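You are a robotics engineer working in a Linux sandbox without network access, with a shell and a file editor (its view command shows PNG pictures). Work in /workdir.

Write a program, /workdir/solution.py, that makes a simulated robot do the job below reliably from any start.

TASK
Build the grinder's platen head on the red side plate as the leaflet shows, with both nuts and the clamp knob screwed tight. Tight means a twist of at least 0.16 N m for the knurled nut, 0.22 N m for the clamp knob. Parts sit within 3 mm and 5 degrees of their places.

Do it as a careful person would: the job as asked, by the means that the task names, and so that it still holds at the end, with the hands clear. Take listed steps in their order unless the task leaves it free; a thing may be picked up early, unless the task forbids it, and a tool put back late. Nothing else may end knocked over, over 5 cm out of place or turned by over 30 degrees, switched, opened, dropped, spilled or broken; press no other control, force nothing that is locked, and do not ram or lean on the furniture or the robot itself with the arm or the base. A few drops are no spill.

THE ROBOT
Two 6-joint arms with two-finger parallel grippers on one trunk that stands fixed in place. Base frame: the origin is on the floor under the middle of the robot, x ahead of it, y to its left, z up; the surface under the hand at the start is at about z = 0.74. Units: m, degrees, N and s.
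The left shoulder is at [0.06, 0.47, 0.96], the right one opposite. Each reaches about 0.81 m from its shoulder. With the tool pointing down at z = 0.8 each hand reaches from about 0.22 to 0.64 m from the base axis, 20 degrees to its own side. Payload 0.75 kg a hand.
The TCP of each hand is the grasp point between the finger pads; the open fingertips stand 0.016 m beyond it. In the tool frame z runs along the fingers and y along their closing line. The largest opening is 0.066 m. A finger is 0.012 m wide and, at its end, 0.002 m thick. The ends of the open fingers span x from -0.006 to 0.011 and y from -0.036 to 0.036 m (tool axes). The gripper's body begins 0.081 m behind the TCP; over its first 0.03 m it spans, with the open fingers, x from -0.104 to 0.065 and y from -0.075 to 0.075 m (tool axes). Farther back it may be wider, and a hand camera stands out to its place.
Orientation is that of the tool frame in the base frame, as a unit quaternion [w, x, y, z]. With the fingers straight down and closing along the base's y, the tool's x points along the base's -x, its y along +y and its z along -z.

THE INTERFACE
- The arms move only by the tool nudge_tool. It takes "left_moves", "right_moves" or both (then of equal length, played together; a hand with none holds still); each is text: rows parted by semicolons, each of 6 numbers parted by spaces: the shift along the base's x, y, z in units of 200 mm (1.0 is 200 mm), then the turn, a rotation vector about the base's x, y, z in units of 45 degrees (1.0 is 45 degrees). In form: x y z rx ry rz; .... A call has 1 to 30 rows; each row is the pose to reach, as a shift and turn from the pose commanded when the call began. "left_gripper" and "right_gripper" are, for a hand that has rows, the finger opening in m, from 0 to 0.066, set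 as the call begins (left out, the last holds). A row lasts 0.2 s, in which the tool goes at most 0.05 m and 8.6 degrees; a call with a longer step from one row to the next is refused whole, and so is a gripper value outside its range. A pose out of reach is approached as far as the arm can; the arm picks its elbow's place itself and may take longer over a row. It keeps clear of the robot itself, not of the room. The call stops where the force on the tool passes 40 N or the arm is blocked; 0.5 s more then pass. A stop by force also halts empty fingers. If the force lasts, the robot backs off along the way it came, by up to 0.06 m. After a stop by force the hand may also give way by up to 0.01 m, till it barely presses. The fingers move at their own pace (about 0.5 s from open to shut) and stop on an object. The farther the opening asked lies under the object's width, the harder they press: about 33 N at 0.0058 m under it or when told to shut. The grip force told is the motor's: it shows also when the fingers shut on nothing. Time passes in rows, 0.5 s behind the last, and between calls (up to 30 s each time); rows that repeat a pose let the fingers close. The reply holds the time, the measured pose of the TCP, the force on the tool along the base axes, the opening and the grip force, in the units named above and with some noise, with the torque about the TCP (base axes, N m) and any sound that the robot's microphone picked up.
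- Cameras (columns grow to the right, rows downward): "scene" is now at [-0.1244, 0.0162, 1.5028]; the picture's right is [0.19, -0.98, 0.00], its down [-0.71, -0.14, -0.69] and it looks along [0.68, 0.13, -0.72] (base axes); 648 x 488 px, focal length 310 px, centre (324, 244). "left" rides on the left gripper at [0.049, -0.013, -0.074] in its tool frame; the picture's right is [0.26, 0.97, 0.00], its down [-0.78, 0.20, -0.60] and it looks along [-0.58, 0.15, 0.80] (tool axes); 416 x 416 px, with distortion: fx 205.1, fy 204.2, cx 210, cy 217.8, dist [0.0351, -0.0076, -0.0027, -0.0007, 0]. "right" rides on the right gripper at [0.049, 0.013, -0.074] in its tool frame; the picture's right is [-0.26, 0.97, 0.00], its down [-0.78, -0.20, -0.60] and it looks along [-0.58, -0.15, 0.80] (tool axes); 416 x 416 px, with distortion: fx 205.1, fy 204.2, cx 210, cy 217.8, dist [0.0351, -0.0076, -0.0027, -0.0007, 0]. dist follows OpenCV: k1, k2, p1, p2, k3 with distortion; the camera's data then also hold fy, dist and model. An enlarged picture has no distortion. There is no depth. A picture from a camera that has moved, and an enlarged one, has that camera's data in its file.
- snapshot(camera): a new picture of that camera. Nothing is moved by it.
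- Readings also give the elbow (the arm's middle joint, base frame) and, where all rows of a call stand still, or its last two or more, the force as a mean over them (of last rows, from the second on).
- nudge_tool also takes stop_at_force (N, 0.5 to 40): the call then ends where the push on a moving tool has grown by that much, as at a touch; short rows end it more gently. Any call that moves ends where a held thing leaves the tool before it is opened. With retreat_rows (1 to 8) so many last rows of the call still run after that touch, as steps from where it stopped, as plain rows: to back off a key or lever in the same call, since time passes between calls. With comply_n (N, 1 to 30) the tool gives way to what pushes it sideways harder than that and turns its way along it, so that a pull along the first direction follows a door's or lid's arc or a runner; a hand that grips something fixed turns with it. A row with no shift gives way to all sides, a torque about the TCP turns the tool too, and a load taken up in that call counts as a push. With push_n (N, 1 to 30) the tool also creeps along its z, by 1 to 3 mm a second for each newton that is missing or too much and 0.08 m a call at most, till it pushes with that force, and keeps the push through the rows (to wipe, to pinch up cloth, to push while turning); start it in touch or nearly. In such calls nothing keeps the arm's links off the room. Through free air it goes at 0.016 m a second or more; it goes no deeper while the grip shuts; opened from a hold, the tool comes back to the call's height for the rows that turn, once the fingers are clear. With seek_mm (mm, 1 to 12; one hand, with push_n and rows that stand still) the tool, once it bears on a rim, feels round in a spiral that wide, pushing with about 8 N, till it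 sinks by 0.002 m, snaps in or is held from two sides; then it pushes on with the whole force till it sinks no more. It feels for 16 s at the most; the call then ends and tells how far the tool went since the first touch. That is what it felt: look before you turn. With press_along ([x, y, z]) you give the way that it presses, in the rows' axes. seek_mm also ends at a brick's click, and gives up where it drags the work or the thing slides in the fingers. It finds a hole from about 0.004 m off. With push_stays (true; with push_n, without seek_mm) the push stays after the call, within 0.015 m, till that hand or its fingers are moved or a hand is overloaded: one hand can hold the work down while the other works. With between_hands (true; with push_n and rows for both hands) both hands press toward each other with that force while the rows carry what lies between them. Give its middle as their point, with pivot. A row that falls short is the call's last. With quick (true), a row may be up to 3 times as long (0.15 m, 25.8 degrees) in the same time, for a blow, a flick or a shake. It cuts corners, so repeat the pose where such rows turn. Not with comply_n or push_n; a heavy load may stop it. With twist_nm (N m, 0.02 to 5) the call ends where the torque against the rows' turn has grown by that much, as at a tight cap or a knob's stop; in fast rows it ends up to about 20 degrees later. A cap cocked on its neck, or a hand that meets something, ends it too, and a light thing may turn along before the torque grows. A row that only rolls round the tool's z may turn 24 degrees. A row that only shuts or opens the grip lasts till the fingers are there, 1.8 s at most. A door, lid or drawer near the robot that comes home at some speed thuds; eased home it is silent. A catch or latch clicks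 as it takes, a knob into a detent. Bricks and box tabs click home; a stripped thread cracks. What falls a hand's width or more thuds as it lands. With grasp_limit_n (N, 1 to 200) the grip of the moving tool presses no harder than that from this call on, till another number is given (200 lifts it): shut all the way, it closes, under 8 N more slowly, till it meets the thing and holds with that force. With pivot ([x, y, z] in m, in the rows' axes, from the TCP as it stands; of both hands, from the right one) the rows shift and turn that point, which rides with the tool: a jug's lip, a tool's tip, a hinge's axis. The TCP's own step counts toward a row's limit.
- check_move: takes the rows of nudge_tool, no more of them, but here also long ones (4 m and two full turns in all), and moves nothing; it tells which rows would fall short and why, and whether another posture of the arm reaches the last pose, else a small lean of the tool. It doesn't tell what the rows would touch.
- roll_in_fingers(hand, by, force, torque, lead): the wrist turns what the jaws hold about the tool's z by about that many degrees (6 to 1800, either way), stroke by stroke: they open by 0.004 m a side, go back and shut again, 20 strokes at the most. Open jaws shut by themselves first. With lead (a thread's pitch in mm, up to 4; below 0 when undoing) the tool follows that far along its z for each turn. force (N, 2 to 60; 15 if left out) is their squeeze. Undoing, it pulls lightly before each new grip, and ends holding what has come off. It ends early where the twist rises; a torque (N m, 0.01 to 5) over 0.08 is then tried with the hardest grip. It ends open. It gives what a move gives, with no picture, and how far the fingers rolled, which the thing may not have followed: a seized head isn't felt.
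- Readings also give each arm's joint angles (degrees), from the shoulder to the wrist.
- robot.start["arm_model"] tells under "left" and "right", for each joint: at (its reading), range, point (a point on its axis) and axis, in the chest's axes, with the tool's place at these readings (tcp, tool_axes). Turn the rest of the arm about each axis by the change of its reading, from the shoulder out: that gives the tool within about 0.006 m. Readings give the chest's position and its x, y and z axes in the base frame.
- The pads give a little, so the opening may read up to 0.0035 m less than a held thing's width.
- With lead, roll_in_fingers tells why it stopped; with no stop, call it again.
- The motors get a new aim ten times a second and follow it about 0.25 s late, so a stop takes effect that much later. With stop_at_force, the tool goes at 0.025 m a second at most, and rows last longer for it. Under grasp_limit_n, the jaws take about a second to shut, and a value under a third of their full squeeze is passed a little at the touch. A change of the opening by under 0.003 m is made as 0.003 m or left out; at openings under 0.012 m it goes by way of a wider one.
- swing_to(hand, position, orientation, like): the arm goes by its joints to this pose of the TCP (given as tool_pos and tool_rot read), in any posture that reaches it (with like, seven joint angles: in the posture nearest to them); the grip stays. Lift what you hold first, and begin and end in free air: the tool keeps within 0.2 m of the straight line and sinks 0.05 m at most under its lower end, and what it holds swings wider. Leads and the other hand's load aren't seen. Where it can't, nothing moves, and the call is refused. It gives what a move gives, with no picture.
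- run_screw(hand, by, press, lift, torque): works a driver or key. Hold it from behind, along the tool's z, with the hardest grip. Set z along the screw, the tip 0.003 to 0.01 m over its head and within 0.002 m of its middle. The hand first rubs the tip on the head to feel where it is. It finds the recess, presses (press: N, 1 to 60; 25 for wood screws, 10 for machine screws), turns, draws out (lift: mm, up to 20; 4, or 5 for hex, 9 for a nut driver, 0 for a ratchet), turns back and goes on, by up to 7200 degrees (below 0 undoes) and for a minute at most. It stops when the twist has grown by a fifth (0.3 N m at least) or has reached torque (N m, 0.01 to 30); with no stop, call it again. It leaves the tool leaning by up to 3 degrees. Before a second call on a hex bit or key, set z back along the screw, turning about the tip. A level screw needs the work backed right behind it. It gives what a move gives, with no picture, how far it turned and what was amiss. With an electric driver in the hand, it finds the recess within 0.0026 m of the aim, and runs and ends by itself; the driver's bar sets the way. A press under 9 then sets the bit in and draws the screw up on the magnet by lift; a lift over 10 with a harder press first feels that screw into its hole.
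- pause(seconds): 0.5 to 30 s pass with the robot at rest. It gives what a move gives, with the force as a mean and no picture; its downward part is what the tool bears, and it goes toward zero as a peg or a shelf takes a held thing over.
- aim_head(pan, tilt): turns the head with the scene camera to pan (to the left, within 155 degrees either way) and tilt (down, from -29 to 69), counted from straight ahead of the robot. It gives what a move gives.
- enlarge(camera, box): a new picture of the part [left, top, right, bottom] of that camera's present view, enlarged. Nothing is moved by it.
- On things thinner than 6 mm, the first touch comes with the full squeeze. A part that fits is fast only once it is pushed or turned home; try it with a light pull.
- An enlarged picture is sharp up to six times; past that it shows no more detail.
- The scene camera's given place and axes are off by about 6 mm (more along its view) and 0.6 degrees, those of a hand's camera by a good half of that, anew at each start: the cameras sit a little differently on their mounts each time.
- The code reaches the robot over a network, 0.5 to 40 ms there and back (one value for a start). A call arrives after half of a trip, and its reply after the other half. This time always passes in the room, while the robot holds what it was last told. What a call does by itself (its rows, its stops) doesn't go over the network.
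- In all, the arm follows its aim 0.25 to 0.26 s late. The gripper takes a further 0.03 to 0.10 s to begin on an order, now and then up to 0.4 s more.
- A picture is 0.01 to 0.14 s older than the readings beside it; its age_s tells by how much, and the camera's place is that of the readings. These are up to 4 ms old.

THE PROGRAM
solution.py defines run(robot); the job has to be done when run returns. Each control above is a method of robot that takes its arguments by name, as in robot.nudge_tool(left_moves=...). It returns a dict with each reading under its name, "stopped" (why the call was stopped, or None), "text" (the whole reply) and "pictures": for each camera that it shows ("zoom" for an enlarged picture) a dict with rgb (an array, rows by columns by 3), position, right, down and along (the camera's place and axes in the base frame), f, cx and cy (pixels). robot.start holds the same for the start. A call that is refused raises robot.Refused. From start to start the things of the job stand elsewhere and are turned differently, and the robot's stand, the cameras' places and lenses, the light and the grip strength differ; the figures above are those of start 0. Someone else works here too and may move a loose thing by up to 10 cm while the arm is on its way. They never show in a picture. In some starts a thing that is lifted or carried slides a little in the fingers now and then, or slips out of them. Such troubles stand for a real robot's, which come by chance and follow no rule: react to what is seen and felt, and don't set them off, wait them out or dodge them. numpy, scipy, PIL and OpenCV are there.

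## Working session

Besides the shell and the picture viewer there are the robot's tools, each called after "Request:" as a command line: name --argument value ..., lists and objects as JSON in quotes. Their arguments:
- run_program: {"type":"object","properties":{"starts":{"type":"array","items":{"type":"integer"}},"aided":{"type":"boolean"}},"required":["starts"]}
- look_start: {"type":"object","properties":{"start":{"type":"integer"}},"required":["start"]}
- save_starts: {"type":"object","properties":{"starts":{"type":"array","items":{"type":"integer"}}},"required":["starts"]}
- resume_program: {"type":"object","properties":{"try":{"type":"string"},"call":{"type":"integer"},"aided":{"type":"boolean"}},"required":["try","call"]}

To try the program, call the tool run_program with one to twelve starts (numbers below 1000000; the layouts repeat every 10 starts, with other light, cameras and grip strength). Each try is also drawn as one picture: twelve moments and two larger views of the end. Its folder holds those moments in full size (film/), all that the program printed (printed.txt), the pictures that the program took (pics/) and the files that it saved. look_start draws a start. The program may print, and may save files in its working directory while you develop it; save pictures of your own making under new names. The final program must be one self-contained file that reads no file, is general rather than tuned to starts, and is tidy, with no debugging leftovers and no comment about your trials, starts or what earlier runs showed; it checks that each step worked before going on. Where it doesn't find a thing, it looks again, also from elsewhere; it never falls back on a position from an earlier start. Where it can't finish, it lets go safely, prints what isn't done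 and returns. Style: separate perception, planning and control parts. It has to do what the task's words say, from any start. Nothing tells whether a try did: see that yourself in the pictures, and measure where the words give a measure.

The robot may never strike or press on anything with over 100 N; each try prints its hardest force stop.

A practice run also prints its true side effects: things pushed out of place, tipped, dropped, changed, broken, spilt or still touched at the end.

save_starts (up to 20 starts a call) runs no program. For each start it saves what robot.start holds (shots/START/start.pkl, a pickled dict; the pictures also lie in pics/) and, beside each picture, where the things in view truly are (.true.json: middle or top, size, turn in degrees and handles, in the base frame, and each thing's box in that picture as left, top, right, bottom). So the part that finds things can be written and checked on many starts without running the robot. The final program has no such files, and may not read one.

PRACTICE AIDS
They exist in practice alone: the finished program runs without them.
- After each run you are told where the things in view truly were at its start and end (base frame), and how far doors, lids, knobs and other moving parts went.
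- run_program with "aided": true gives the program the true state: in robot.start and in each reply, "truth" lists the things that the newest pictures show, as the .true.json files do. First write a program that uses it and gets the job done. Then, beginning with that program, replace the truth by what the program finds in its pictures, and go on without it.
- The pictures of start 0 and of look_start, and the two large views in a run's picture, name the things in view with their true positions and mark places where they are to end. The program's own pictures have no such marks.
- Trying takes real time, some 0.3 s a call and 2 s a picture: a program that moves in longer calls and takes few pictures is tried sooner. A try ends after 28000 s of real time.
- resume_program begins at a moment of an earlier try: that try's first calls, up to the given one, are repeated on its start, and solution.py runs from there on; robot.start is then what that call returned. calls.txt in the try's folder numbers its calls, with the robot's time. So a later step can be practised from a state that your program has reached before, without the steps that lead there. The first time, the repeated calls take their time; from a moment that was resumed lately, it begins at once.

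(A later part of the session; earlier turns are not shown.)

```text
12 [{'name': 'sealed bearing', 'centre': [0.499, 0.306, 0.762], 'size': [0.032, 0.032, 0.01], 'yaw': -98.0, 'tilt': 0, 'foot_top_z': [0.757, 0.767]}, {'name': 'distance sleeve', 'centre': [0.438, -0.114, 0.775], 'size': [0.018, 0.018, 0.036], 'yaw': -58.0, 'tilt': 0, 'foot_top_z': [0.757, 0.793]}, {'name': 'rubber tyred wheel', 'centre': [0.499, -0.318, 0.764], 'size': [0.051, 0.051, 0.048], 'yaw': -96.0, 'tilt': 0, 'foot_top_z': [0.74, 0.788]}, {'name': 'sealed bearing', 'centre': [0.561, 0.298, 0.762], 'size': [0.032, 0.032, 0.01], 'yaw': -98.0, 'tilt': 0, 'foot_top_z': [0.757, 0.767]}, {'name': 'sealed bearing', 'centre': [0.491, 0.245, 0.762], 'size': [0.032, 0.032, 0.01], 'yaw': -98.0, 'tilt': 0, 'foot_top_z': [0.757, 0.767]}, {'name': 'distance sleeve', 'centre': [0.471, -0.167, 0.775], 'size': [0.018, 0.018, 0.036], 'yaw': -58.0, 'tilt': 0, 'foot_top_z': [0.757, 0.793]}, {'name': 'blue idler wheel', 'centre': [0.611, -0.374, 0.764], 'size': [0.051, 0.051, 0.048], 'yaw': -60.0, 'tilt': 0, 'foot_top_z': [0.74, 0.788]}, {'name': 'sealed bearing', 'centre': [0.553, 0.237, 0.762], 'size': [0.032, 0.032, 0.01], 'yaw': -98.0, 'tilt': 0, 'foot_top_z': [0.757, 0.767]}, {'name': 'flat platen', 'centre': [0.616, -0.199, 0.772], 'size': [0.116, 0.057, 0.064], 'yaw': -87.0, 'tilt': 0, 'foot_top_z': [0.74, 0.804]}, {'name': 'knurled nut', 'centre': [0.385, -0.147, 0.764], 'size': [0.03, 0.03, 0.014], 'yaw': -58.0, 'tilt': 0, 'foot_top_z': [0.757, 0.771]}, {'name': 'knurled nut', 'centre': [0.418, -0.2, 0.764], 'size': [0.03, 0.03, 0.014], 'yaw': -58.0, 'tilt': 0, 'foot_top_z': [0.757, 0.771]}, {'name': 'clamp knob', 'centre': [0.606, 0.167, 0.795], 'size': [0.034, 0.034, 0.077], 'yaw': -98.0, 'tilt': 0, 'foot_top_z':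 [0.757, 0.834]}]

start 3: the program ran to its end; ended at 4 s after 7 calls; force stops 0; side effects: none; picture: runs/004_start3/film.png
truly, at the start (base frame, m): short spacer middle [0.437, 0.353, 0.763], turned -126.0 degrees; sealed bearing middle [0.51, 0.454, 0.762], turned -126.0 degrees; distance sleeve middle [0.532, -0.072, 0.775], turned -118.0 degrees; rubber tyred wheel middle [0.414, -0.253, 0.764], turned -57.0 degrees; sealed bearing middle [0.56, 0.417, 0.762], turned -126.0 degrees; thrust washer middle [0.61, 0.381, 0.759], turned -126.0 degrees; short spacer middle [0.487, 0.317, 0.763], turned -126.0 degrees; sealed bearing middle [0.474, 0.404, 0.762], turned -126.0 degrees; distance sleeve middle [0.504, -0.127, 0.775], turned -118.0 degrees; blue idler wheel middle [0.658, -0.241, 0.764], turned -77.0 degrees; sealed bearing middle [0.524, 0.367, 0.762], turned -126.0 degrees; thrust washer middle [0.574, 0.331, 0.759], turned -126.0 degrees; flat platen middle [0.628, -0.129, 0.772], turned -97.0 degrees; knurled nut middle [0.478, -0.044, 0.764], turned -118.0 degrees; knurled nut middle [0.449, -0.098, 0.764], turned -118.0 degrees; clamp knob middle [0.538, 0.281, 0.795], turned -126.0 degrees
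truly, at the end (base frame, m): short spacer middle [0.437, 0.353, 0.763], turned -126.0 degrees; sealed bearing middle [0.51, 0.454, 0.762], turned -126.0 degrees; distance sleeve middle [0.532, -0.072, 0.775], turned -118.0 degrees; rubber tyred wheel middle [0.414, -0.253, 0.764], turned -57.0 degrees; sealed bearing middle [0.56, 0.417, 0.762], turned -126.0 degrees; thrust washer middle [0.61, 0.381, 0.759], turned -126.0 degrees; short spacer middle [0.487, 0.317, 0.763], turned -126.0 degrees; sealed bearing middle [0.474, 0.404, 0.762], turned -126.0 degrees; distance sleeve middle [0.504, -0.127, 0.775], turned -118.0 degrees; blue idler wheel middle [0.658, -0.241, 0.764], turned -77.0 degrees; sealed bearing middle [0.524, 0.367, 0.762], turned -126.0 degrees; thrust washer middle [0.574, 0.331, 0.759], turned -126.0 degrees; flat platen middle [0.628, -0.129, 0.772], turned -97.0 degrees; knurled nut middle [0.478, -0.044, 0.764], turned -118.0 degrees; knurled nut middle [0.449, -0.098, 0.764], turned -118.0 degrees; clamp knob middle [0.538, 0.281, 0.795], turned -126.0 degrees
16 [{'name': 'short spacer', 'centre': [0.437, 0.353, 0.763], 'size': [0.02, 0.02, 0.012], 'yaw': -126.0, 'tilt': 0, 'foot_top_z': [0.757, 0.769]}, {'name': 'sealed bearing', 'centre': [0.51, 0.454, 0.762], 'size': [0.032, 0.032, 0.01], 'yaw': -126.0, 'tilt': 0, 'foot_top_z': [0.757, 0.767]}, {'name': 'distance sleeve', 'centre': [0.532, -0.072, 0.775], 'size': [0.018, 0.018, 0.036], 'yaw': -118.0, 'tilt': 0, 'foot_top_z': [0.757, 0.793]}, {'name': 'rubber tyred wheel', 'centre': [0.414, -0.253, 0.764], 'size': [0.051, 0.051, 0.048], 'yaw': -57.0, 'tilt': 0, 'foot_top_z': [0.74, 0.788]}, {'name': 'sealed bearing', 'centre': [0.56, 0.417, 0.762], 'size': [0.032, 0.032, 0.01], 'yaw':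 -126.0, 'tilt': 0, 'foot_top_z': [0.757, 0.767]}, {'name': 'thrust washer', 'centre': [0.61, 0.381, 0.759], 'size': [0.024, 0.024, 0.005], 'yaw': -126.0, 'tilt': 0, 'foot_top_z': [0.757, 0.762]}, {'name': 'short spacer', 'centre': [0.487, 0.317, 0.763], 'size': [0.02, 0.02, 0.012], 'yaw': -126.0, 'tilt': 0, 'foot_top_z': [0.757, 0.769]}, {'name': 'sealed bearing', 'centre': [0.474, 0.404, 0.762], 'size': [0.032, 0.032, 0.01], 'yaw': -126.0, 'tilt': 0, 'foot_top_z': [0.757, 0.767]}, {'name': 'distance sleeve', 'centre': [0.504, -0.127, 0.775], 'size': [0.018, 0.018, 0.036], 'yaw': -118.0, 'tilt': 0, 'foot_top_z': [0.757, 0.793]}, {'name': 'blue idler wheel', 'centre': [0.658, -0.241, 0.764], 'size': [0.051, 0.051, 0.048], 'yaw': -77.0, 'tilt': 0, 'foot_top_z': [0.74, 0.788]}, {'name': 'sealed bearing', 'centre': [0.524, 0.367, 0.762], 'size': [0.032, 0.032, 0.01], 'yaw': -126.0, 'tilt': 0, 'foot_top_z': [0.757, 0.767]}, {'name': 'thrust washer', 'centre': [0.574, 0.331, 0.759], 'size': [0.024, 0.024, 0.005], 'yaw': -126.0, 'tilt': 0, 'foot_top_z': [0.757, 0.762]}, {'name': 'flat platen', 'centre': [0.628, -0.129, 0.772], 'size': [0.116, 0.057, 0.064], 'yaw': -97.0, 'tilt': 0, 'foot_top_z': [0.74, 0.804]}, {'name': 'knurled nut', 'centre': [0.478, -0.044, 0.764], 'size': [0.03, 0.03, 0.014], 'yaw': -118.0, 'tilt': 0, 'foot_top_z': [0.757, 0.771]}, {'name': 'knurled nut', 'centre': [0.449, -0.098, 0.764], 'size': [0.03, 0.03, 0.014], 'yaw': -118.0, 'tilt': 0, 'foot_top_z': [0.757, 0.771]}, {'name': 'clamp knob', 'centre': [0.538, 0.281, 0.795], 'size': [0.034, 0.034, 0.077], 'yaw': -126.0, 'tilt': 0, 'foot_top_z': [0.757, 0.834]}]

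start 4: the program ran to its end; ended at 4 s after 7 calls; force stops 0; side effects: none; picture: runs/004_start4/film.png
truly, at the start (base frame, m): short spacer middle [0.374, 0.353, 0.763], turned -119.0 degrees; sealed bearing middle [0.434, 0.462, 0.762], turned -119.0 degrees; distance sleeve middle [0.476, -0.078, 0.775], turned -107.0 degrees; rubber tyred wheel middle [0.613, -0.274, 0.764], turned -116.0 degrees; sealed bearing middle [0.488, 0.432, 0.762], turned -119.0 degrees; thrust washer middle [0.542, 0.402, 0.759], turned -119.0 degrees; short spacer middle [0.428, 0.323, 0.763], turned -119.0 degrees; sealed bearing middle [0.404, 0.408, 0.762], turned -119.0 degrees; distance sleeve middle [0.458, -0.137, 0.775], turned -107.0 degrees; blue idler wheel middle [0.575, -0.178, 0.764], turned -100.0 degrees; sealed bearing middle [0.458, 0.378, 0.762], turned -119.0 degrees; thrust washer middle [0.512, 0.348, 0.759], turned -119.0 degrees; flat platen middle [0.679, -0.15, 0.772], turned -111.0 degrees; knurled nut middle [0.417, -0.059, 0.764], turned -107.0 degrees; knurled nut middle [0.399, -0.119, 0.764], turned -107.0 degrees; clamp knob middle [0.482, 0.293, 0.795], turned -119.0 degrees
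truly, at the end (base frame, m): short spacer middle [0.374, 0.353, 0.763], turned -119.0 degrees; sealed bearing middle [0.434, 0.462, 0.762], turned -119.0 degrees; distance sleeve middle [0.476, -0.078, 0.775], turned -107.0 degrees; rubber tyred wheel middle [0.613, -0.274, 0.764], turned -116.0 degrees; sealed bearing middle [0.488, 0.432, 0.762], turned -119.0 degrees; thrust washer middle [0.542, 0.402, 0.759], turned -119.0 degrees; short spacer middle [0.428, 0.323, 0.763], turned -119.0 degrees; sealed bearing middle [0.404, 0.408, 0.762], turned -119.0 degrees; distance sleeve middle [0.458, -0.137, 0.775], turned -107.0 degrees; blue idler wheel middle [0.575, -0.178, 0.764], turned -100.0 degrees; sealed bearing middle [0.458, 0.378, 0.762], turned -119.0 degrees; thrust washer middle [0.512, 0.348, 0.759], turned -119.0 degrees; flat platen middle [0.679, -0.15, 0.772], turned -111.0 degrees; knurled nut middle [0.417, -0.059, 0.764], turned -107.0 degrees; knurled nut middle [0.399, -0.119, 0.764], turned -107.0 degrees; clamp knob middle [0.482, 0.293, 0.795], turned -119.0 degrees
16 [{'name': 'short spacer', 'centre': [0.374, 0.353, 0.763], 'size': [0.02, 0.02, 0.012], 'yaw': -119.0, 'tilt': 0, 'foot_top_z': [0.757, 0.769]}, {'name': 'sealed bearing', 'centre': [0.434, 0.462, 0.762], 'size': [0.032, 0.032, 0.01], 'yaw': -119.0, 'tilt': 0, 'foot_top_z': [0.757, 0.767]}, {'name': 'distance sleeve', 'centre': [0.476, -0.078, 0.775], 'size': [0.018, 0.018, 0.036], 'yaw': -107.0, 'tilt': 0, 'foot_top_z': [0.757, 0.793]}, {'name': 'rubber tyred wheel', 'centre': [0.613, -0.274, 0.764], 'size': [0.051, 0.051, 0.048], 'yaw': -116.0, 'tilt': 0, 'foot_top_z': [0.74, 0.788]}, {'name': 'sealed bearing', 'centre': [0.488, 0.432, 0.762], 'size': [0.032, 0.032, 0.01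], 'yaw': -119.0, 'tilt': 0, 'foot_top_z': [0.757, 0.767]}, {'name': 'thrust washer', 'centre': [0.542, 0.402, 0.759], 'size': [0.024, 0.024, 0.005], 'yaw': -119.0, 'tilt': 0, 'foot_top_z': [0.757, 0.762]}, {'name': 'short spacer', 'centre': [0.428, 0.323, 0.763], 'size': [0.02, 0.02, 0.012], 'yaw': -119.0, 'tilt': 0, 'foot_top_z': [0.757, 0.769]}, {'name': 'sealed bearing', 'centre': [0.404, 0.408, 0.762], 'size': [0.032, 0.032, 0.01], 'yaw': -119.0, 'tilt': 0, 'foot_top_z': [0.757, 0.767]}, {'name': 'distance sleeve', 'centre': [0.458, -0.137, 0.775], 'size': [0.018, 0.018, 0.036], 'yaw': -107.0, 'tilt': 0, 'foot_top_z': [0.757, 0.793]}, {'name': 'blue idler wheel', 'centre': [0.575, -0.178, 0.764], 'size': [0.051, 0.051, 0.048], 'yaw': -100.0, 'tilt': 0, 'foot_top_z': [0.74, 0.788]}, {'name': 'sealed bearing', 'centre': [0.458, 0.378, 0.762], 'size': [0.032, 0.032, 0.01], 'yaw': -119.0, 'tilt': 0, 'foot_top_z': [0.757, 0.767]}, {'name': 'thrust washer', 'centre': [0.512, 0.348, 0.759], 'size': [0.024, 0.024, 0.005], 'yaw': -119.0, 'tilt': 0, 'foot_top_z': [0.757, 0.762]}, {'name': 'flat platen', 'centre': [0.679, -0.15, 0.772], 'size': [0.116, 0.057, 0.064], 'yaw': -111.0, 'tilt': 0, 'foot_top_z': [0.74, 0.804]}, {'name': 'knurled nut', 'centre': [0.417, -0.059, 0.764], 'size': [0.03, 0.03, 0.014], 'yaw': -107.0, 'tilt': 0, 'foot_top_z': [0.757, 0.771]}, {'name': 'knurled nut', 'centre': [0.399, -0.119, 0.764], 'size': [0.03, 0.03, 0.014], 'yaw': -107.0, 'tilt': 0, 'foot_top_z': [0.757, 0.771]}, {'name': 'clamp knob', 'centre': [0.482, 0.293, 0.795], 'size': [0.034, 0.034, 0.077], 'yaw': -119.0, 'tilt': 0, 'foot_top_z': [0.757, 0.834]}]

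start 5: the program ran to its end; ended at 4 s after 7 calls; force stops 0; side effects: none; picture: runs/004_start5/film.png
truly, at the start (base frame, m): short spacer middle [0.473, 0.218, 0.763], turned -73.0 degrees; sealed bearing middle [0.437, 0.336, 0.762], turned -73.0 degrees; distance sleeve middle [0.576, -0.195, 0.775], turned -120.0 degrees; rubber tyred wheel middle [0.342, -0.33, 0.764], turned -124.0 degrees; sealed bearing middle [0.496, 0.354, 0.762], turned -73.0 degrees; thrust washer middle [0.556, 0.373, 0.759], turned -73.0 degrees; short spacer middle [0.533, 0.236, 0.763], turned -73.0 degrees; sealed bearing middle [0.455, 0.277, 0.762], turned -73.0 degrees; distance sleeve middle [0.545, -0.248, 0.775], turned -120.0 degrees; blue idler wheel middle [0.562, -0.344, 0.764], turned -59.0 degrees; sealed bearing middle [0.514, 0.295, 0.762], turned -73.0 degrees; thrust washer middle [0.574, 0.313, 0.759], turned -73.0 degrees; flat platen middle [0.706, -0.24, 0.772], turned -79.0 degrees; knurled nut middle [0.522, -0.164, 0.764], turned -120.0 degrees; knurled nut middle [0.491, -0.217, 0.764], turned -120.0 degrees; clamp knob middle [0.592, 0.254, 0.795], turned -73.0 degrees
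truly, at the end (base frame, m): short spacer middle [0.473, 0.218, 0.763], turned -73.0 degrees; sealed bearing middle [0.437, 0.336, 0.762], turned -73.0 degrees; distance sleeve middle [0.576, -0.195, 0.775], turned -120.0 degrees; rubber tyred wheel middle [0.342, -0.33, 0.764], turned -124.0 degrees; sealed bearing middle [0.496, 0.354, 0.762], turned -73.0 degrees; thrust washer middle [0.556, 0.373, 0.759], turned -73.0 degrees; short spacer middle [0.533, 0.236, 0.763], turned -73.0 degrees; sealed bearing middle [0.455, 0.277, 0.762], turned -73.0 degrees; distance sleeve middle [0.545, -0.248, 0.775], turned -120.0 degrees; blue idler wheel middle [0.562, -0.344, 0.764], turned -59.0 degrees; sealed bearing middle [0.514, 0.295, 0.762], turned -73.0 degrees; thrust washer middle [0.574, 0.313, 0.759], turned -73.0 degrees; flat platen middle [0.706, -0.24, 0.772], turned -79.0 degrees; knurled nut middle [0.522, -0.164, 0.764], turned -120.0 degrees; knurled nut middle [0.491, -0.217, 0.764], turned -120.0 degrees; clamp knob middle [0.592, 0.254, 0.795], turned -73.0 degrees
16 [{'name': 'short spacer', 'centre': [0.473, 0.218, 0.763], 'size': [0.02, 0.02, 0.012], 'yaw': -73.0, 'tilt': 0, 'foot_top_z': [0.757, 0.769]}, {'name': 'sealed bearing', 'centre': [0.437, 0.336, 0.762], 'size': [0.032, 0.032, 0.01], 'yaw': -73.0, 'tilt': 0, 'foot_top_z': [0.757, 0.767]}, {'name': 'distance sleeve', 'centre': [0.576, -0.195, 0.775], 'size': [0.018, 0.018, 0.036], 'yaw': -120.0, 'tilt': 0, 'foot_top_z': [0.757, 0.793]}, {'name': 'rubber tyred wheel', 'centre': [0.342, -0.33, 0.764], 'size': [0.051, 0.051, 0.048], 'yaw': -124.0, 'tilt': 0, 'foot_top_z': [0.74, 0.788]}, {'name': 'sealed bearing', 'centre': [0.496, 0.354, 0.762], 'size': [0.032, 0.032, 0.01], 'yaw': -73.0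, 'tilt': 0, 'foot_top_z': [0.757, 0.767]}, {'name': 'thrust washer', 'centre': [0.556, 0.373, 0.759], 'size': [0.024, 0.024, 0.005], 'yaw': -73.0, 'tilt': 0, 'foot_top_z': [0.757, 0.762]}, {'name': 'short spacer', 'centre': [0.533, 0.236, 0.763], 'size': [0.02, 0.02, 0.012], 'yaw': -73.0, 'tilt': 0, 'foot_top_z': [0.757, 0.769]}, {'name': 'sealed bearing', 'centre': [0.455, 0.277, 0.762], 'size': [0.032, 0.032, 0.01], 'yaw': -73.0, 'tilt': 0, 'foot_top_z': [0.757, 0.767]}, {'name': 'distance sleeve', 'centre': [0.545, -0.248, 0.775], 'size': [0.018, 0.018, 0.036], 'yaw': -120.0, 'tilt': 0, 'foot_top_z': [0.757, 0.793]}, {'name': 'blue idler wheel', 'centre': [0.562, -0.344, 0.764], 'size': [0.051, 0.051, 0.048], 'yaw': -59.0, 'tilt': 0, 'foot_top_z': [0.74, 0.788]}, {'name': 'sealed bearing', 'centre': [0.514, 0.295, 0.762], 'size': [0.032, 0.032, 0.01], 'yaw': -73.0, 'tilt': 0, 'foot_top_z': [0.757, 0.767]}, {'name': 'thrust washer', 'centre': [0.574, 0.313, 0.759], 'size': [0.024, 0.024, 0.005], 'yaw': -73.0, 'tilt': 0, 'foot_top_z': [0.757, 0.762]}, {'name': 'flat platen', 'centre': [0.706, -0.24, 0.772], 'size': [0.116, 0.057, 0.064], 'yaw': -79.0, 'tilt': 0, 'foot_top_z': [0.74, 0.804]}, {'name': 'knurled nut', 'centre': [0.522, -0.164, 0.764], 'size': [0.03, 0.03, 0.014], 'yaw': -120.0, 'tilt': 0, 'foot_top_z': [0.757, 0.771]}, {'name': 'knurled nut', 'centre': [0.491, -0.217, 0.764], 'size': [0.03, 0.03, 0.014], 'yaw': -120.0, 'tilt': 0, 'foot_top_z': [0.757, 0.771]}, {'name': 'clamp knob', 'centre': [0.592, 0.254, 0.795], 'size': [0.034, 0.034, 0.077], 'yaw': -73.0, 'tilt': 0, 'foot_top_z': [0.757, 0.834]}]

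start 6: the program ran to its end; ended at 4 s after 7 calls; force stops 0; side effects: none; picture: runs/004_start6/film.png
truly, at the start (base frame, m): short spacer middle [0.459, 0.346, 0.763], turned -118.0 degrees; sealed bearing middle [0.516, 0.456, 0.762], turned -118.0 degrees; distance sleeve middle [0.47, -0.067, 0.775], turned -105.0 degrees; rubber tyred wheel middle [0.518, -0.302, 0.764], turned -92.0 degrees; sealed bearing middle [0.571, 0.427, 0.762], turned -118.0 degrees; thrust washer middle [0.626, 0.398, 0.759], turned -118.0 degrees; short spacer middle [0.514, 0.317, 0.763], turned -118.0 degrees; sealed bearing middle [0.488, 0.401, 0.762], turned -118.0 degrees; distance sleeve middle [0.454, -0.127, 0.775], turned -105.0 degrees; blue idler wheel middle [0.626, -0.263, 0.764], turned -109.0 degrees; sealed bearing middle [0.543, 0.372, 0.762], turned -118.0 degrees; thrust washer middle [0.598, 0.343, 0.759], turned -118.0 degrees; flat platen middle [0.613, -0.08, 0.772], turned -87.0 degrees; knurled nut middle [0.41, -0.051, 0.764], turned -105.0 degrees; knurled nut middle [0.394, -0.111, 0.764], turned -105.0 degrees; clamp knob middle [0.569, 0.288, 0.795], turned -118.0 degrees
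truly, at the end (base frame, m): short spacer middle [0.459, 0.346, 0.763], turned -118.0 degrees; sealed bearing middle [0.516, 0.456, 0.762], turned -118.0 degrees; distance sleeve middle [0.47, -0.067, 0.775], turned -105.0 degrees; rubber tyred wheel middle [0.518, -0.302, 0.764], turned -92.0 degrees; sealed bearing middle [0.571, 0.427, 0.762], turned -118.0 degrees; thrust washer middle [0.626, 0.398, 0.759], turned -118.0 degrees; short spacer middle [0.514, 0.317, 0.763], turned -118.0 degrees; sealed bearing middle [0.488, 0.401, 0.762], turned -118.0 degrees; distance sleeve middle [0.454, -0.127, 0.775], turned -105.0 degrees; blue idler wheel middle [0.626, -0.263, 0.764], turned -109.0 degrees; sealed bearing middle [0.543, 0.372, 0.762], turned -118.0 degrees; thrust washer middle [0.598, 0.343, 0.759], turned -118.0 degrees; flat platen middle [0.613, -0.08, 0.772], turned -87.0 degrees; knurled nut middle [0.41, -0.051, 0.764], turned -105.0 degrees; knurled nut middle [0.394, -0.111, 0.764], turned -105.0 degrees; clamp knob middle [0.569, 0.288, 0.795], turned -118.0 degrees
16 [{'name': 'short spacer', 'centre': [0.459, 0.346, 0.763], 'size': [0.02, 0.02, 0.012], 'yaw': -118.0, 'tilt': 0, 'foot_top_z': [0.757, 0.769]}, {'name': 'sealed bearing', 'centre': [0.516, 0.456, 0.762], 'size': [0.032, 0.032, 0.01], 'yaw': -118.0, 'tilt': 0, 'foot_top_z': [0.757, 0.767]}, {'name': 'distance sleeve', 'centre': [0.47, -0.067, 0.775], 'size': [0.018, 0.018, 0.036], 'yaw': -105.0, 'tilt': 0, 'foot_top_z': [0.757, 0.793]}, {'name': 'rubber tyred wheel', 'centre': [0.518, -0.302, 0.764], 'size': [0.051, 0.051, 0.048], 'yaw': -92.0, 'tilt': 0, 'foot_top_z': [0.74, 0.788]}, {'name': 'sealed bearing', 'centre': [0.571, 0.427, 0.762], 'size': [0.032, 0.032, 0.01], 'yaw':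 -118.0, 'tilt': 0, 'foot_top_z': [0.757, 0.767]}, {'name': 'thrust washer', 'centre': [0.626, 0.398, 0.759], 'size': [0.024, 0.024, 0.005], 'yaw': -118.0, 'tilt': 0, 'foot_top_z': [0.757, 0.762]}, {'name': 'short spacer', 'centre': [0.514, 0.317, 0.763], 'size': [0.02, 0.02, 0.012], 'yaw': -118.0, 'tilt': 0, 'foot_top_z': [0.757, 0.769]}, {'name': 'sealed bearing', 'centre': [0.488, 0.401, 0.762], 'size': [0.032, 0.032, 0.01], 'yaw': -118.0, 'tilt': 0, 'foot_top_z': [0.757, 0.767]}, {'name': 'distance sleeve', 'centre': [0.454, -0.127, 0.775], 'size': [0.018, 0.018, 0.036], 'yaw': -105.0, 'tilt': 0, 'foot_top_z': [0.757, 0.793]}, {'name': 'blue idler wheel', 'centre': [0.626, -0.263, 0.764], 'size': [0.051, 0.051, 0.048], 'yaw': -109.0, 'tilt': 0, 'foot_top_z': [0.74, 0.788]}, {'name': 'sealed bearing', 'centre': [0.543, 0.372, 0.762], 'size': [0.032, 0.032, 0.01], 'yaw': -118.0, 'tilt': 0, 'foot_top_z': [0.757, 0.767]}, {'name': 'thrust washer', 'centre': [0.598, 0.343, 0.759], 'size': [0.024, 0.024, 0.005], 'yaw': -118.0, 'tilt': 0, 'foot_top_z': [0.757, 0.762]}, {'name': 'flat platen', 'centre': [0.613, -0.08, 0.772], 'size': [0.116, 0.057, 0.064], 'yaw': -87.0, 'tilt': 0, 'foot_top_z': [0.74, 0.804]}, {'name': 'knurled nut', 'centre': [0.41, -0.051, 0.764], 'size': [0.03, 0.03, 0.014], 'yaw': -105.0, 'tilt': 0, 'foot_top_z': [0.757, 0.771]}, {'name': 'knurled nut', 'centre': [0.394, -0.111, 0.764], 'size': [0.03, 0.03, 0.014], 'yaw': -105.0, 'tilt': 0, 'foot_top_z': [0.757, 0.771]}, {'name': 'clamp knob', 'centre': [0.569, 0.288, 0.795], 'size': [0.034, 0.034, 0.077], 'yaw': -118.0, 'tilt': 0, 'foot_top_z': [0.757, 0.834]}]

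start 7: the program ran to its end; ended at 4 s after 7 calls; force stops 0; side effects: none; picture: runs/004_start7/film.png
truly, at the start (base frame, m): short spacer middle [0.399, 0.28, 0.763], turned -74.0 degrees; sealed bearing middle [0.365, 0.4, 0.762], turned -74.0 degrees; distance sleeve middle [0.494, -0.029, 0.775], turned -71.0 degrees; rubber tyred wheel middle [0.476, -0.215, 0.764], turned -102.0 degrees; sealed bearing middle [0.424, 0.417, 0.762], turned -74.0 degrees; thrust washer middle [0.484, 0.434, 0.759], turned -74.0 degrees; short spacer middle [0.459, 0.298, 0.763], turned -74.0 degrees; sealed bearing middle [0.382, 0.34, 0.762], turned -74.0 degrees; distance sleeve middle [0.515, -0.088, 0.775], turned -71.0 degrees; blue idler wheel middle [0.567, -0.211, 0.764], turned -101.0 degrees; sealed bearing middle [0.441, 0.357, 0.762], turned -74.0 degrees; thrust washer middle [0.501, 0.375, 0.759], turned -74.0 degrees; flat platen middle [0.637, -0.076, 0.772], turned -103.0 degrees; knurled nut middle [0.436, -0.05, 0.764], turned -71.0 degrees; knurled nut middle [0.456, -0.108, 0.764], turned -71.0 degrees; clamp knob middle [0.518, 0.315, 0.795], turned -74.0 degrees
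truly, at the end (base frame, m): short spacer middle [0.399, 0.28, 0.763], turned -74.0 degrees; sealed bearing middle [0.365, 0.4, 0.762], turned -74.0 degrees; distance sleeve middle [0.494, -0.029, 0.775], turned -71.0 degrees; rubber tyred wheel middle [0.476, -0.215, 0.764], turned -102.0 degrees; sealed bearing middle [0.424, 0.417, 0.762], turned -74.0 degrees; thrust washer middle [0.484, 0.434, 0.759], turned -74.0 degrees; short spacer middle [0.459, 0.298, 0.763], turned -74.0 degrees; sealed bearing middle [0.382, 0.34, 0.762], turned -74.0 degrees; distance sleeve middle [0.515, -0.088, 0.775], turned -71.0 degrees; blue idler wheel middle [0.567, -0.211, 0.764], turned -101.0 degrees; sealed bearing middle [0.441, 0.357, 0.762], turned -74.0 degrees; thrust washer middle [0.501, 0.375, 0.759], turned -74.0 degrees; flat platen middle [0.637, -0.076, 0.772], turned -103.0 degrees; knurled nut middle [0.436, -0.05, 0.764], turned -71.0 degrees; knurled nut middle [0.456, -0.108, 0.764], turned -71.0 degrees; clamp knob middle [0.518, 0.315, 0.795], turned -74.0 degrees
16 [{'name': 'short spacer', 'centre': [0.399, 0.28, 0.763], 'size': [0.02, 0.02, 0.012], 'yaw': -74.0, 'tilt': 0, 'foot_top_z': [0.757, 0.769]}, {'name': 'sealed bearing', 'centre': [0.365, 0.4, 0.762], 'size': [0.032, 0.032, 0.01], 'yaw': -74.0, 'tilt': 0, 'foot_top_z': [0.757, 0.767]}, {'name': 'distance sleeve', 'centre': [0.494, -0.029, 0.775], 'size': [0.018, 0.018, 0.036], 'yaw': -71.0, 'tilt': 0, 'foot_top_z': [0.757, 0.793]}, {'name': 'rubber tyred wheel', 'centre': [0.476, -0.215, 0.764], 'size': [0.051, 0.051, 0.048], 'yaw': -102.0, 'tilt': 0, 'foot_top_z': [0.74, 0.788]}, {'name': 'sealed bearing', 'centre': [0.424, 0.417, 0.762], 'size': [0.032, 0.032, 0.01], 'yaw': -74.0, 'tilt':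 0, 'foot_top_z': [0.757, 0.767]}, {'name': 'thrust washer', 'centre': [0.484, 0.434, 0.759], 'size': [0.024, 0.024, 0.005], 'yaw': -74.0, 'tilt': 0, 'foot_top_z': [0.757, 0.762]}, {'name': 'short spacer', 'centre': [0.459, 0.298, 0.763], 'size': [0.02, 0.02, 0.012], 'yaw': -74.0, 'tilt': 0, 'foot_top_z': [0.757, 0.769]}, {'name': 'sealed bearing', 'centre': [0.382, 0.34, 0.762], 'size': [0.032, 0.032, 0.01], 'yaw': -74.0, 'tilt': 0, 'foot_top_z': [0.757, 0.767]}, {'name': 'distance sleeve', 'centre': [0.515, -0.088, 0.775], 'size': [0.018, 0.018, 0.036], 'yaw': -71.0, 'tilt': 0, 'foot_top_z': [0.757, 0.793]}, {'name': 'blue idler wheel', 'centre': [0.567, -0.211, 0.764], 'size': [0.051, 0.051, 0.048], 'yaw': -101.0, 'tilt': 0, 'foot_top_z': [0.74, 0.788]}, {'name': 'sealed bearing', 'centre': [0.441, 0.357, 0.762], 'size': [0.032, 0.032, 0.01], 'yaw': -74.0, 'tilt': 0, 'foot_top_z': [0.757, 0.767]}, {'name': 'thrust washer', 'centre': [0.501, 0.375, 0.759], 'size': [0.024, 0.024, 0.005], 'yaw': -74.0, 'tilt': 0, 'foot_top_z': [0.757, 0.762]}, {'name': 'flat platen', 'centre': [0.637, -0.076, 0.772], 'size': [0.116, 0.057, 0.064], 'yaw': -103.0, 'tilt': 0, 'foot_top_z': [0.74, 0.804]}, {'name': 'knurled nut', 'centre': [0.436, -0.05, 0.764], 'size': [0.03, 0.03, 0.014], 'yaw': -71.0, 'tilt': 0, 'foot_top_z': [0.757, 0.771]}, {'name': 'knurled nut', 'centre': [0.456, -0.108, 0.764], 'size': [0.03, 0.03, 0.014], 'yaw': -71.0, 'tilt': 0, 'foot_top_z': [0.757, 0.771]}, {'name': 'clamp knob', 'centre': [0.518, 0.315, 0.795], 'size': [0.034, 0.034, 0.077], 'yaw': -74.0, 'tilt': 0, 'foot_top_z': [0.757, 0.834]}]

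start 8: the program ran to its end; ended at 4 s after 7 calls; force stops 0; side effects: none; picture: runs/004_start8/film.png
truly, at the start (base frame, m): short spacer middle [0.466, 0.255, 0.763], turned -81.0 degrees; sealed bearing middle [0.447, 0.377, 0.762], turned -81.0 degrees; distance sleeve middle [0.469, -0.053, 0.775], turned -79.0 degrees; rubber tyred wheel middle [0.491, -0.253, 0.764], turned -79.0 degrees; sealed bearing middle [0.508, 0.387, 0.762], turned -81.0 degrees; thrust washer middle [0.569, 0.397, 0.759], turned -81.0 degrees; short spacer middle [0.528, 0.265, 0.763], turned -81.0 degrees; sealed bearing middle [0.457, 0.316, 0.762], turned -81.0 degrees; distance sleeve middle [0.481, -0.113, 0.775], turned -79.0 degrees; blue idler wheel middle [0.638, -0.213, 0.764], turned -89.0 degrees; sealed bearing middle [0.518, 0.326, 0.762], turned -81.0 degrees; thrust washer middle [0.579, 0.336, 0.759], turned -81.0 degrees; flat platen middle [0.628, -0.078, 0.772], turned -99.0 degrees; knurled nut middle [0.408, -0.064, 0.764], turned -79.0 degrees; knurled nut middle [0.42, -0.125, 0.764], turned -79.0 degrees; clamp knob middle [0.589, 0.274, 0.795], turned -81.0 degrees
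truly, at the end (base frame, m): short spacer middle [0.466, 0.255, 0.763], turned -81.0 degrees; sealed bearing middle [0.447, 0.377, 0.762], turned -81.0 degrees; distance sleeve middle [0.469, -0.053, 0.775], turned -79.0 degrees; rubber tyred wheel middle [0.491, -0.253, 0.764], turned -79.0 degrees; sealed bearing middle [0.508, 0.387, 0.762], turned -81.0 degrees; thrust washer middle [0.569, 0.397, 0.759], turned -81.0 degrees; short spacer middle [0.528, 0.265, 0.763], turned -81.0 degrees; sealed bearing middle [0.457, 0.316, 0.762], turned -81.0 degrees; distance sleeve middle [0.481, -0.113, 0.775], turned -79.0 degrees; blue idler wheel middle [0.638, -0.213, 0.764], turned -89.0 degrees; sealed bearing middle [0.518, 0.326, 0.762], turned -81.0 degrees; thrust washer middle [0.579, 0.336, 0.759], turned -81.0 degrees; flat platen middle [0.628, -0.078, 0.772], turned -99.0 degrees; knurled nut middle [0.408, -0.064, 0.764], turned -79.0 degrees; knurled nut middle [0.42, -0.125, 0.764], turned -79.0 degrees; clamp knob middle [0.589, 0.274, 0.795], turned -81.0 degrees
16 [{'name': 'short spacer', 'centre': [0.466, 0.255, 0.763], 'size': [0.02, 0.02, 0.012], 'yaw': -81.0, 'tilt': 0, 'foot_top_z': [0.757, 0.769]}, {'name': 'sealed bearing', 'centre': [0.447, 0.377, 0.762], 'size': [0.032, 0.032, 0.01], 'yaw': -81.0, 'tilt': 0, 'foot_top_z': [0.757, 0.767]}, {'name': 'distance sleeve', 'centre': [0.469, -0.053, 0.775], 'size': [0.018, 0.018, 0.036], 'yaw': -79.0, 'tilt': 0, 'foot_top_z': [0.757, 0.793]}, {'name': 'rubber tyred wheel', 'centre': [0.491, -0.253, 0.764], 'size': [0.051, 0.051, 0.048], 'yaw': -79.0, 'tilt': 0, 'foot_top_z': [0.74, 0.788]}, {'name': 'sealed bearing', 'centre': [0.508, 0.387, 0.762], 'size': [0.032, 0.032, 0.01], 'yaw': -81.0, 'tilt':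 0, 'foot_top_z': [0.757, 0.767]}, {'name': 'thrust washer', 'centre': [0.569, 0.397, 0.759], 'size': [0.024, 0.024, 0.005], 'yaw': -81.0, 'tilt': 0, 'foot_top_z': [0.757, 0.762]}, {'name': 'short spacer', 'centre': [0.528, 0.265, 0.763], 'size': [0.02, 0.02, 0.012], 'yaw': -81.0, 'tilt': 0, 'foot_top_z': [0.757, 0.769]}, {'name': 'sealed bearing', 'centre': [0.457, 0.316, 0.762], 'size': [0.032, 0.032, 0.01], 'yaw': -81.0, 'tilt': 0, 'foot_top_z': [0.757, 0.767]}, {'name': 'distance sleeve', 'centre': [0.481, -0.113, 0.775], 'size': [0.018, 0.018, 0.036], 'yaw': -79.0, 'tilt': 0, 'foot_top_z': [0.757, 0.793]}, {'name': 'blue idler wheel', 'centre': [0.638, -0.213, 0.764], 'size': [0.051, 0.051, 0.048], 'yaw': -89.0, 'tilt': 0, 'foot_top_z': [0.74, 0.788]}, {'name': 'sealed bearing', 'centre': [0.518, 0.326, 0.762], 'size': [0.032, 0.032, 0.01], 'yaw': -81.0, 'tilt': 0, 'foot_top_z': [0.757, 0.767]}, {'name': 'thrust washer', 'centre': [0.579, 0.336, 0.759], 'size': [0.024, 0.024, 0.005], 'yaw': -81.0, 'tilt': 0, 'foot_top_z': [0.757, 0.762]}, {'name': 'flat platen', 'centre': [0.628, -0.078, 0.772], 'size': [0.116, 0.057, 0.064], 'yaw': -99.0, 'tilt': 0, 'foot_top_z': [0.74, 0.804]}, {'name': 'knurled nut', 'centre': [0.408, -0.064, 0.764], 'size': [0.03, 0.03, 0.014], 'yaw': -79.0, 'tilt': 0, 'foot_top_z': [0.757, 0.771]}, {'name': 'knurled nut', 'centre': [0.42, -0.125, 0.764], 'size': [0.03, 0.03, 0.014], 'yaw': -79.0, 'tilt': 0, 'foot_top_z': [0.757, 0.771]}, {'name': 'clamp knob', 'centre': [0.589, 0.274, 0.795], 'size': [0.034, 0.034, 0.077], 'yaw': -81.0, 'tilt': 0, 'foot_top_z': [0.757, 0.834]}]

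start 9: the program ran to its end; ended at 4 s after 7 calls; force stops 0; side effects: none; picture: runs/004_start9/film.png
truly, at the start (base frame, m): short spacer middle [0.483, 0.274, 0.763], turned -88.0 degrees; sealed bearing middle [0.478, 0.398, 0.762], turned -88.0 degrees; distance sleeve middle [0.49, -0.103, 0.775], turned -120.0 degrees; rubber tyred wheel middle [0.489, -0.298, 0.764], turned -96.0 degrees; sealed bearing middle [0.54, 0.4, 0.762], turned -88.0 degrees; thrust washer middle [0.602, 0.403, 0.759], turned -88.0 degrees; short spacer middle [0.545, 0.276, 0.763], turned -88.0 degrees; sealed bearing middle [0.481, 0.336, 0.762], turned -88.0 degrees; distance sleeve middle [0.459, -0.156, 0.775], turned -120.0 degrees; blue idler wheel middle [0.656, -0.266, 0.764], turned -92.0 degrees; sealed bearing middle [0.542, 0.338, 0.762], turned -88.0 degrees; thrust washer middle [0.604, 0.341, 0.759], turned -88.0 degrees; flat platen middle [0.643, -0.093, 0.772], turned -113.0 degrees; knurled nut middle [0.437, -0.071, 0.764], turned -120.0 degrees; knurled nut middle [0.405, -0.125, 0.764], turned -120.0 degrees; clamp knob middle [0.607, 0.279, 0.795], turned -88.0 degrees
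truly, at the end (base frame, m): short spacer middle [0.483, 0.274, 0.763], turned -88.0 degrees; sealed bearing middle [0.478, 0.398, 0.762], turned -88.0 degrees; distance sleeve middle [0.49, -0.103, 0.775], turned -120.0 degrees; rubber tyred wheel middle [0.489, -0.298, 0.764], turned -96.0 degrees; sealed bearing middle [0.54, 0.4, 0.762], turned -88.0 degrees; thrust washer middle [0.602, 0.403, 0.759], turned -88.0 degrees; short spacer middle [0.545, 0.276, 0.763], turned -88.0 degrees; sealed bearing middle [0.481, 0.336, 0.762], turned -88.0 degrees; distance sleeve middle [0.459, -0.156, 0.775], turned -120.0 degrees; blue idler wheel middle [0.656, -0.266, 0.764], turned -92.0 degrees; sealed bearing middle [0.542, 0.338, 0.762], turned -88.0 degrees; thrust washer middle [0.604, 0.341, 0.759], turned -88.0 degrees; flat platen middle [0.643, -0.093, 0.772], turned -113.0 degrees; knurled nut middle [0.437, -0.071, 0.764], turned -120.0 degrees; knurled nut middle [0.405, -0.125, 0.764], turned -120.0 degrees; clamp knob middle [0.607, 0.279, 0.795], turned -88.0 degrees
16 [{'name': 'short spacer', 'centre': [0.483, 0.274, 0.763], 'size': [0.02, 0.02, 0.012], 'yaw': -88.0, 'tilt': 0, 'foot_top_z': [0.757, 0.769]}, {'name': 'sealed bearing', 'centre': [0.478, 0.398, 0.762], 'size': [0.032, 0.032, 0.01], 'yaw': -88.0, 'tilt': 0, 'foot_top_z': [0.757, 0.767]}, {'name': 'distance sleeve', 'centre': [0.49, -0.103, 0.775], 'size': [0.018, 0.018, 0.036], 'yaw': -120.0, 'tilt': 0, 'foot_top_z': [0.757, 0.793]}, {'name': 'rubber tyred wheel', 'centre': [0.489, -0.298, 0.764], 'size': [0.051, 0.051, 0.048], 'yaw': -96.0, 'tilt': 0, 'foot_top_z': [0.74, 0.788]}, {'name': 'sealed bearing', 'centre': [0.54, 0.4, 0.762], 'size': [0.032, 0.032, 0.01], 'yaw': -88.0, 'tilt':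 0, 'foot_top_z': [0.757, 0.767]}, {'name': 'thrust washer', 'centre': [0.602, 0.403, 0.759], 'size': [0.024, 0.024, 0.005], 'yaw': -88.0, 'tilt': 0, 'foot_top_z': [0.757, 0.762]}, {'name': 'short spacer', 'centre': [0.545, 0.276, 0.763], 'size': [0.02, 0.02, 0.012], 'yaw': -88.0, 'tilt': 0, 'foot_top_z': [0.757, 0.769]}, {'name': 'sealed bearing', 'centre': [0.481, 0.336, 0.762], 'size': [0.032, 0.032, 0.01], 'yaw': -88.0, 'tilt': 0, 'foot_top_z': [0.757, 0.767]}, {'name': 'distance sleeve', 'centre': [0.459, -0.156, 0.775], 'size': [0.018, 0.018, 0.036], 'yaw': -120.0, 'tilt': 0, 'foot_top_z': [0.757, 0.793]}, {'name': 'blue idler wheel', 'centre': [0.656, -0.266, 0.764], 'size': [0.051, 0.051, 0.048], 'yaw': -92.0, 'tilt': 0, 'foot_top_z': [0.74, 0.788]}, {'name': 'sealed bearing', 'centre': [0.542, 0.338, 0.762], 'size': [0.032, 0.032, 0.01], 'yaw': -88.0, 'tilt': 0, 'foot_top_z': [0.757, 0.767]}, {'name': 'thrust washer', 'centre': [0.604, 0.341, 0.759], 'size': [0.024, 0.024, 0.005], 'yaw': -88.0, 'tilt': 0, 'foot_top_z': [0.757, 0.762]}, {'name': 'flat platen', 'centre': [0.643, -0.093, 0.772], 'size': [0.116, 0.057, 0.064], 'yaw': -113.0, 'tilt': 0, 'foot_top_z': [0.74, 0.804]}, {'name': 'knurled nut', 'centre': [0.437, -0.071, 0.764], 'size': [0.03, 0.03, 0.014], 'yaw': -120.0, 'tilt': 0, 'foot_top_z': [0.757, 0.771]}, {'name': 'knurled nut', 'centre': [0.405, -0.125, 0.764], 'size': [0.03, 0.03, 0.014], 'yaw': -120.0, 'tilt': 0, 'foot_top_z': [0.757, 0.771]}, {'name': 'clamp knob', 'centre': [0.607, 0.279, 0.795], 'size': [0.034, 0.034, 0.077], 'yaw': -88.0, 'tilt': 0, 'foot_top_z': [0.757, 0.834]}]
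```

```bash
cd /workdir && ls runs
```

```text
002_start1
003_start0
004_start0
004_start1
004_start2
004_start3
004_start4
004_start5
004_start6
004_start7
004_start8
004_start9
```

```bash
cd /workdir && cat > mont.py <<'EOF'
import sys,cv2,numpy as np
def mont(files,cols,scale=1.0,out='/tmp/a.png',label=True):
    ims=[]
    for f in files:
        im=cv2.imread(f) if isinstance(f,str) else f.copy()
        if scale!=1: im=cv2.resize(im,None,fx=scale,fy=scale,interpolation=cv2.INTER_AREA if scale<1 else cv2.INTER_CUBIC)
        if label and isinstance(f,str): cv2.putText(im,f.replace('runs/','').replace('pics/','')[-28:],(2,12),0,0.4,(0,255,255),1)
        ims.append(im)
    h=max(i.shape[0] for i in ims); w=max(i.shape[1] for i in ims)
    R=(len(ims)+cols-1)//cols
    W=np.zeros((R*h,cols*w,3),np.uint8)
    for k,im in enumerate(ims):
        W[(k//cols)*h:(k//cols)*h+im.shape[0],(k%cols)*w:(k%cols)*w+im.shape[1]]=im
    cv2.imwrite(out,W)
if __name__=='__main__':
    mont(sys.argv[4:],int(sys.argv[2]),float(sys.argv[3]),sys.argv[1])
EOF
python3 mont.py /tmp/a.png 4 0.6 runs/004_start?/pics/004_zoom.png; python3 mont.py /tmp/b.png 4 0.6 runs/004_start?/pics/005_zoom.png;  python3 mont.py /tmp/c.png 4 0.6 runs/004_start?/pics/003_scene.png
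```

```text
(no output)
```

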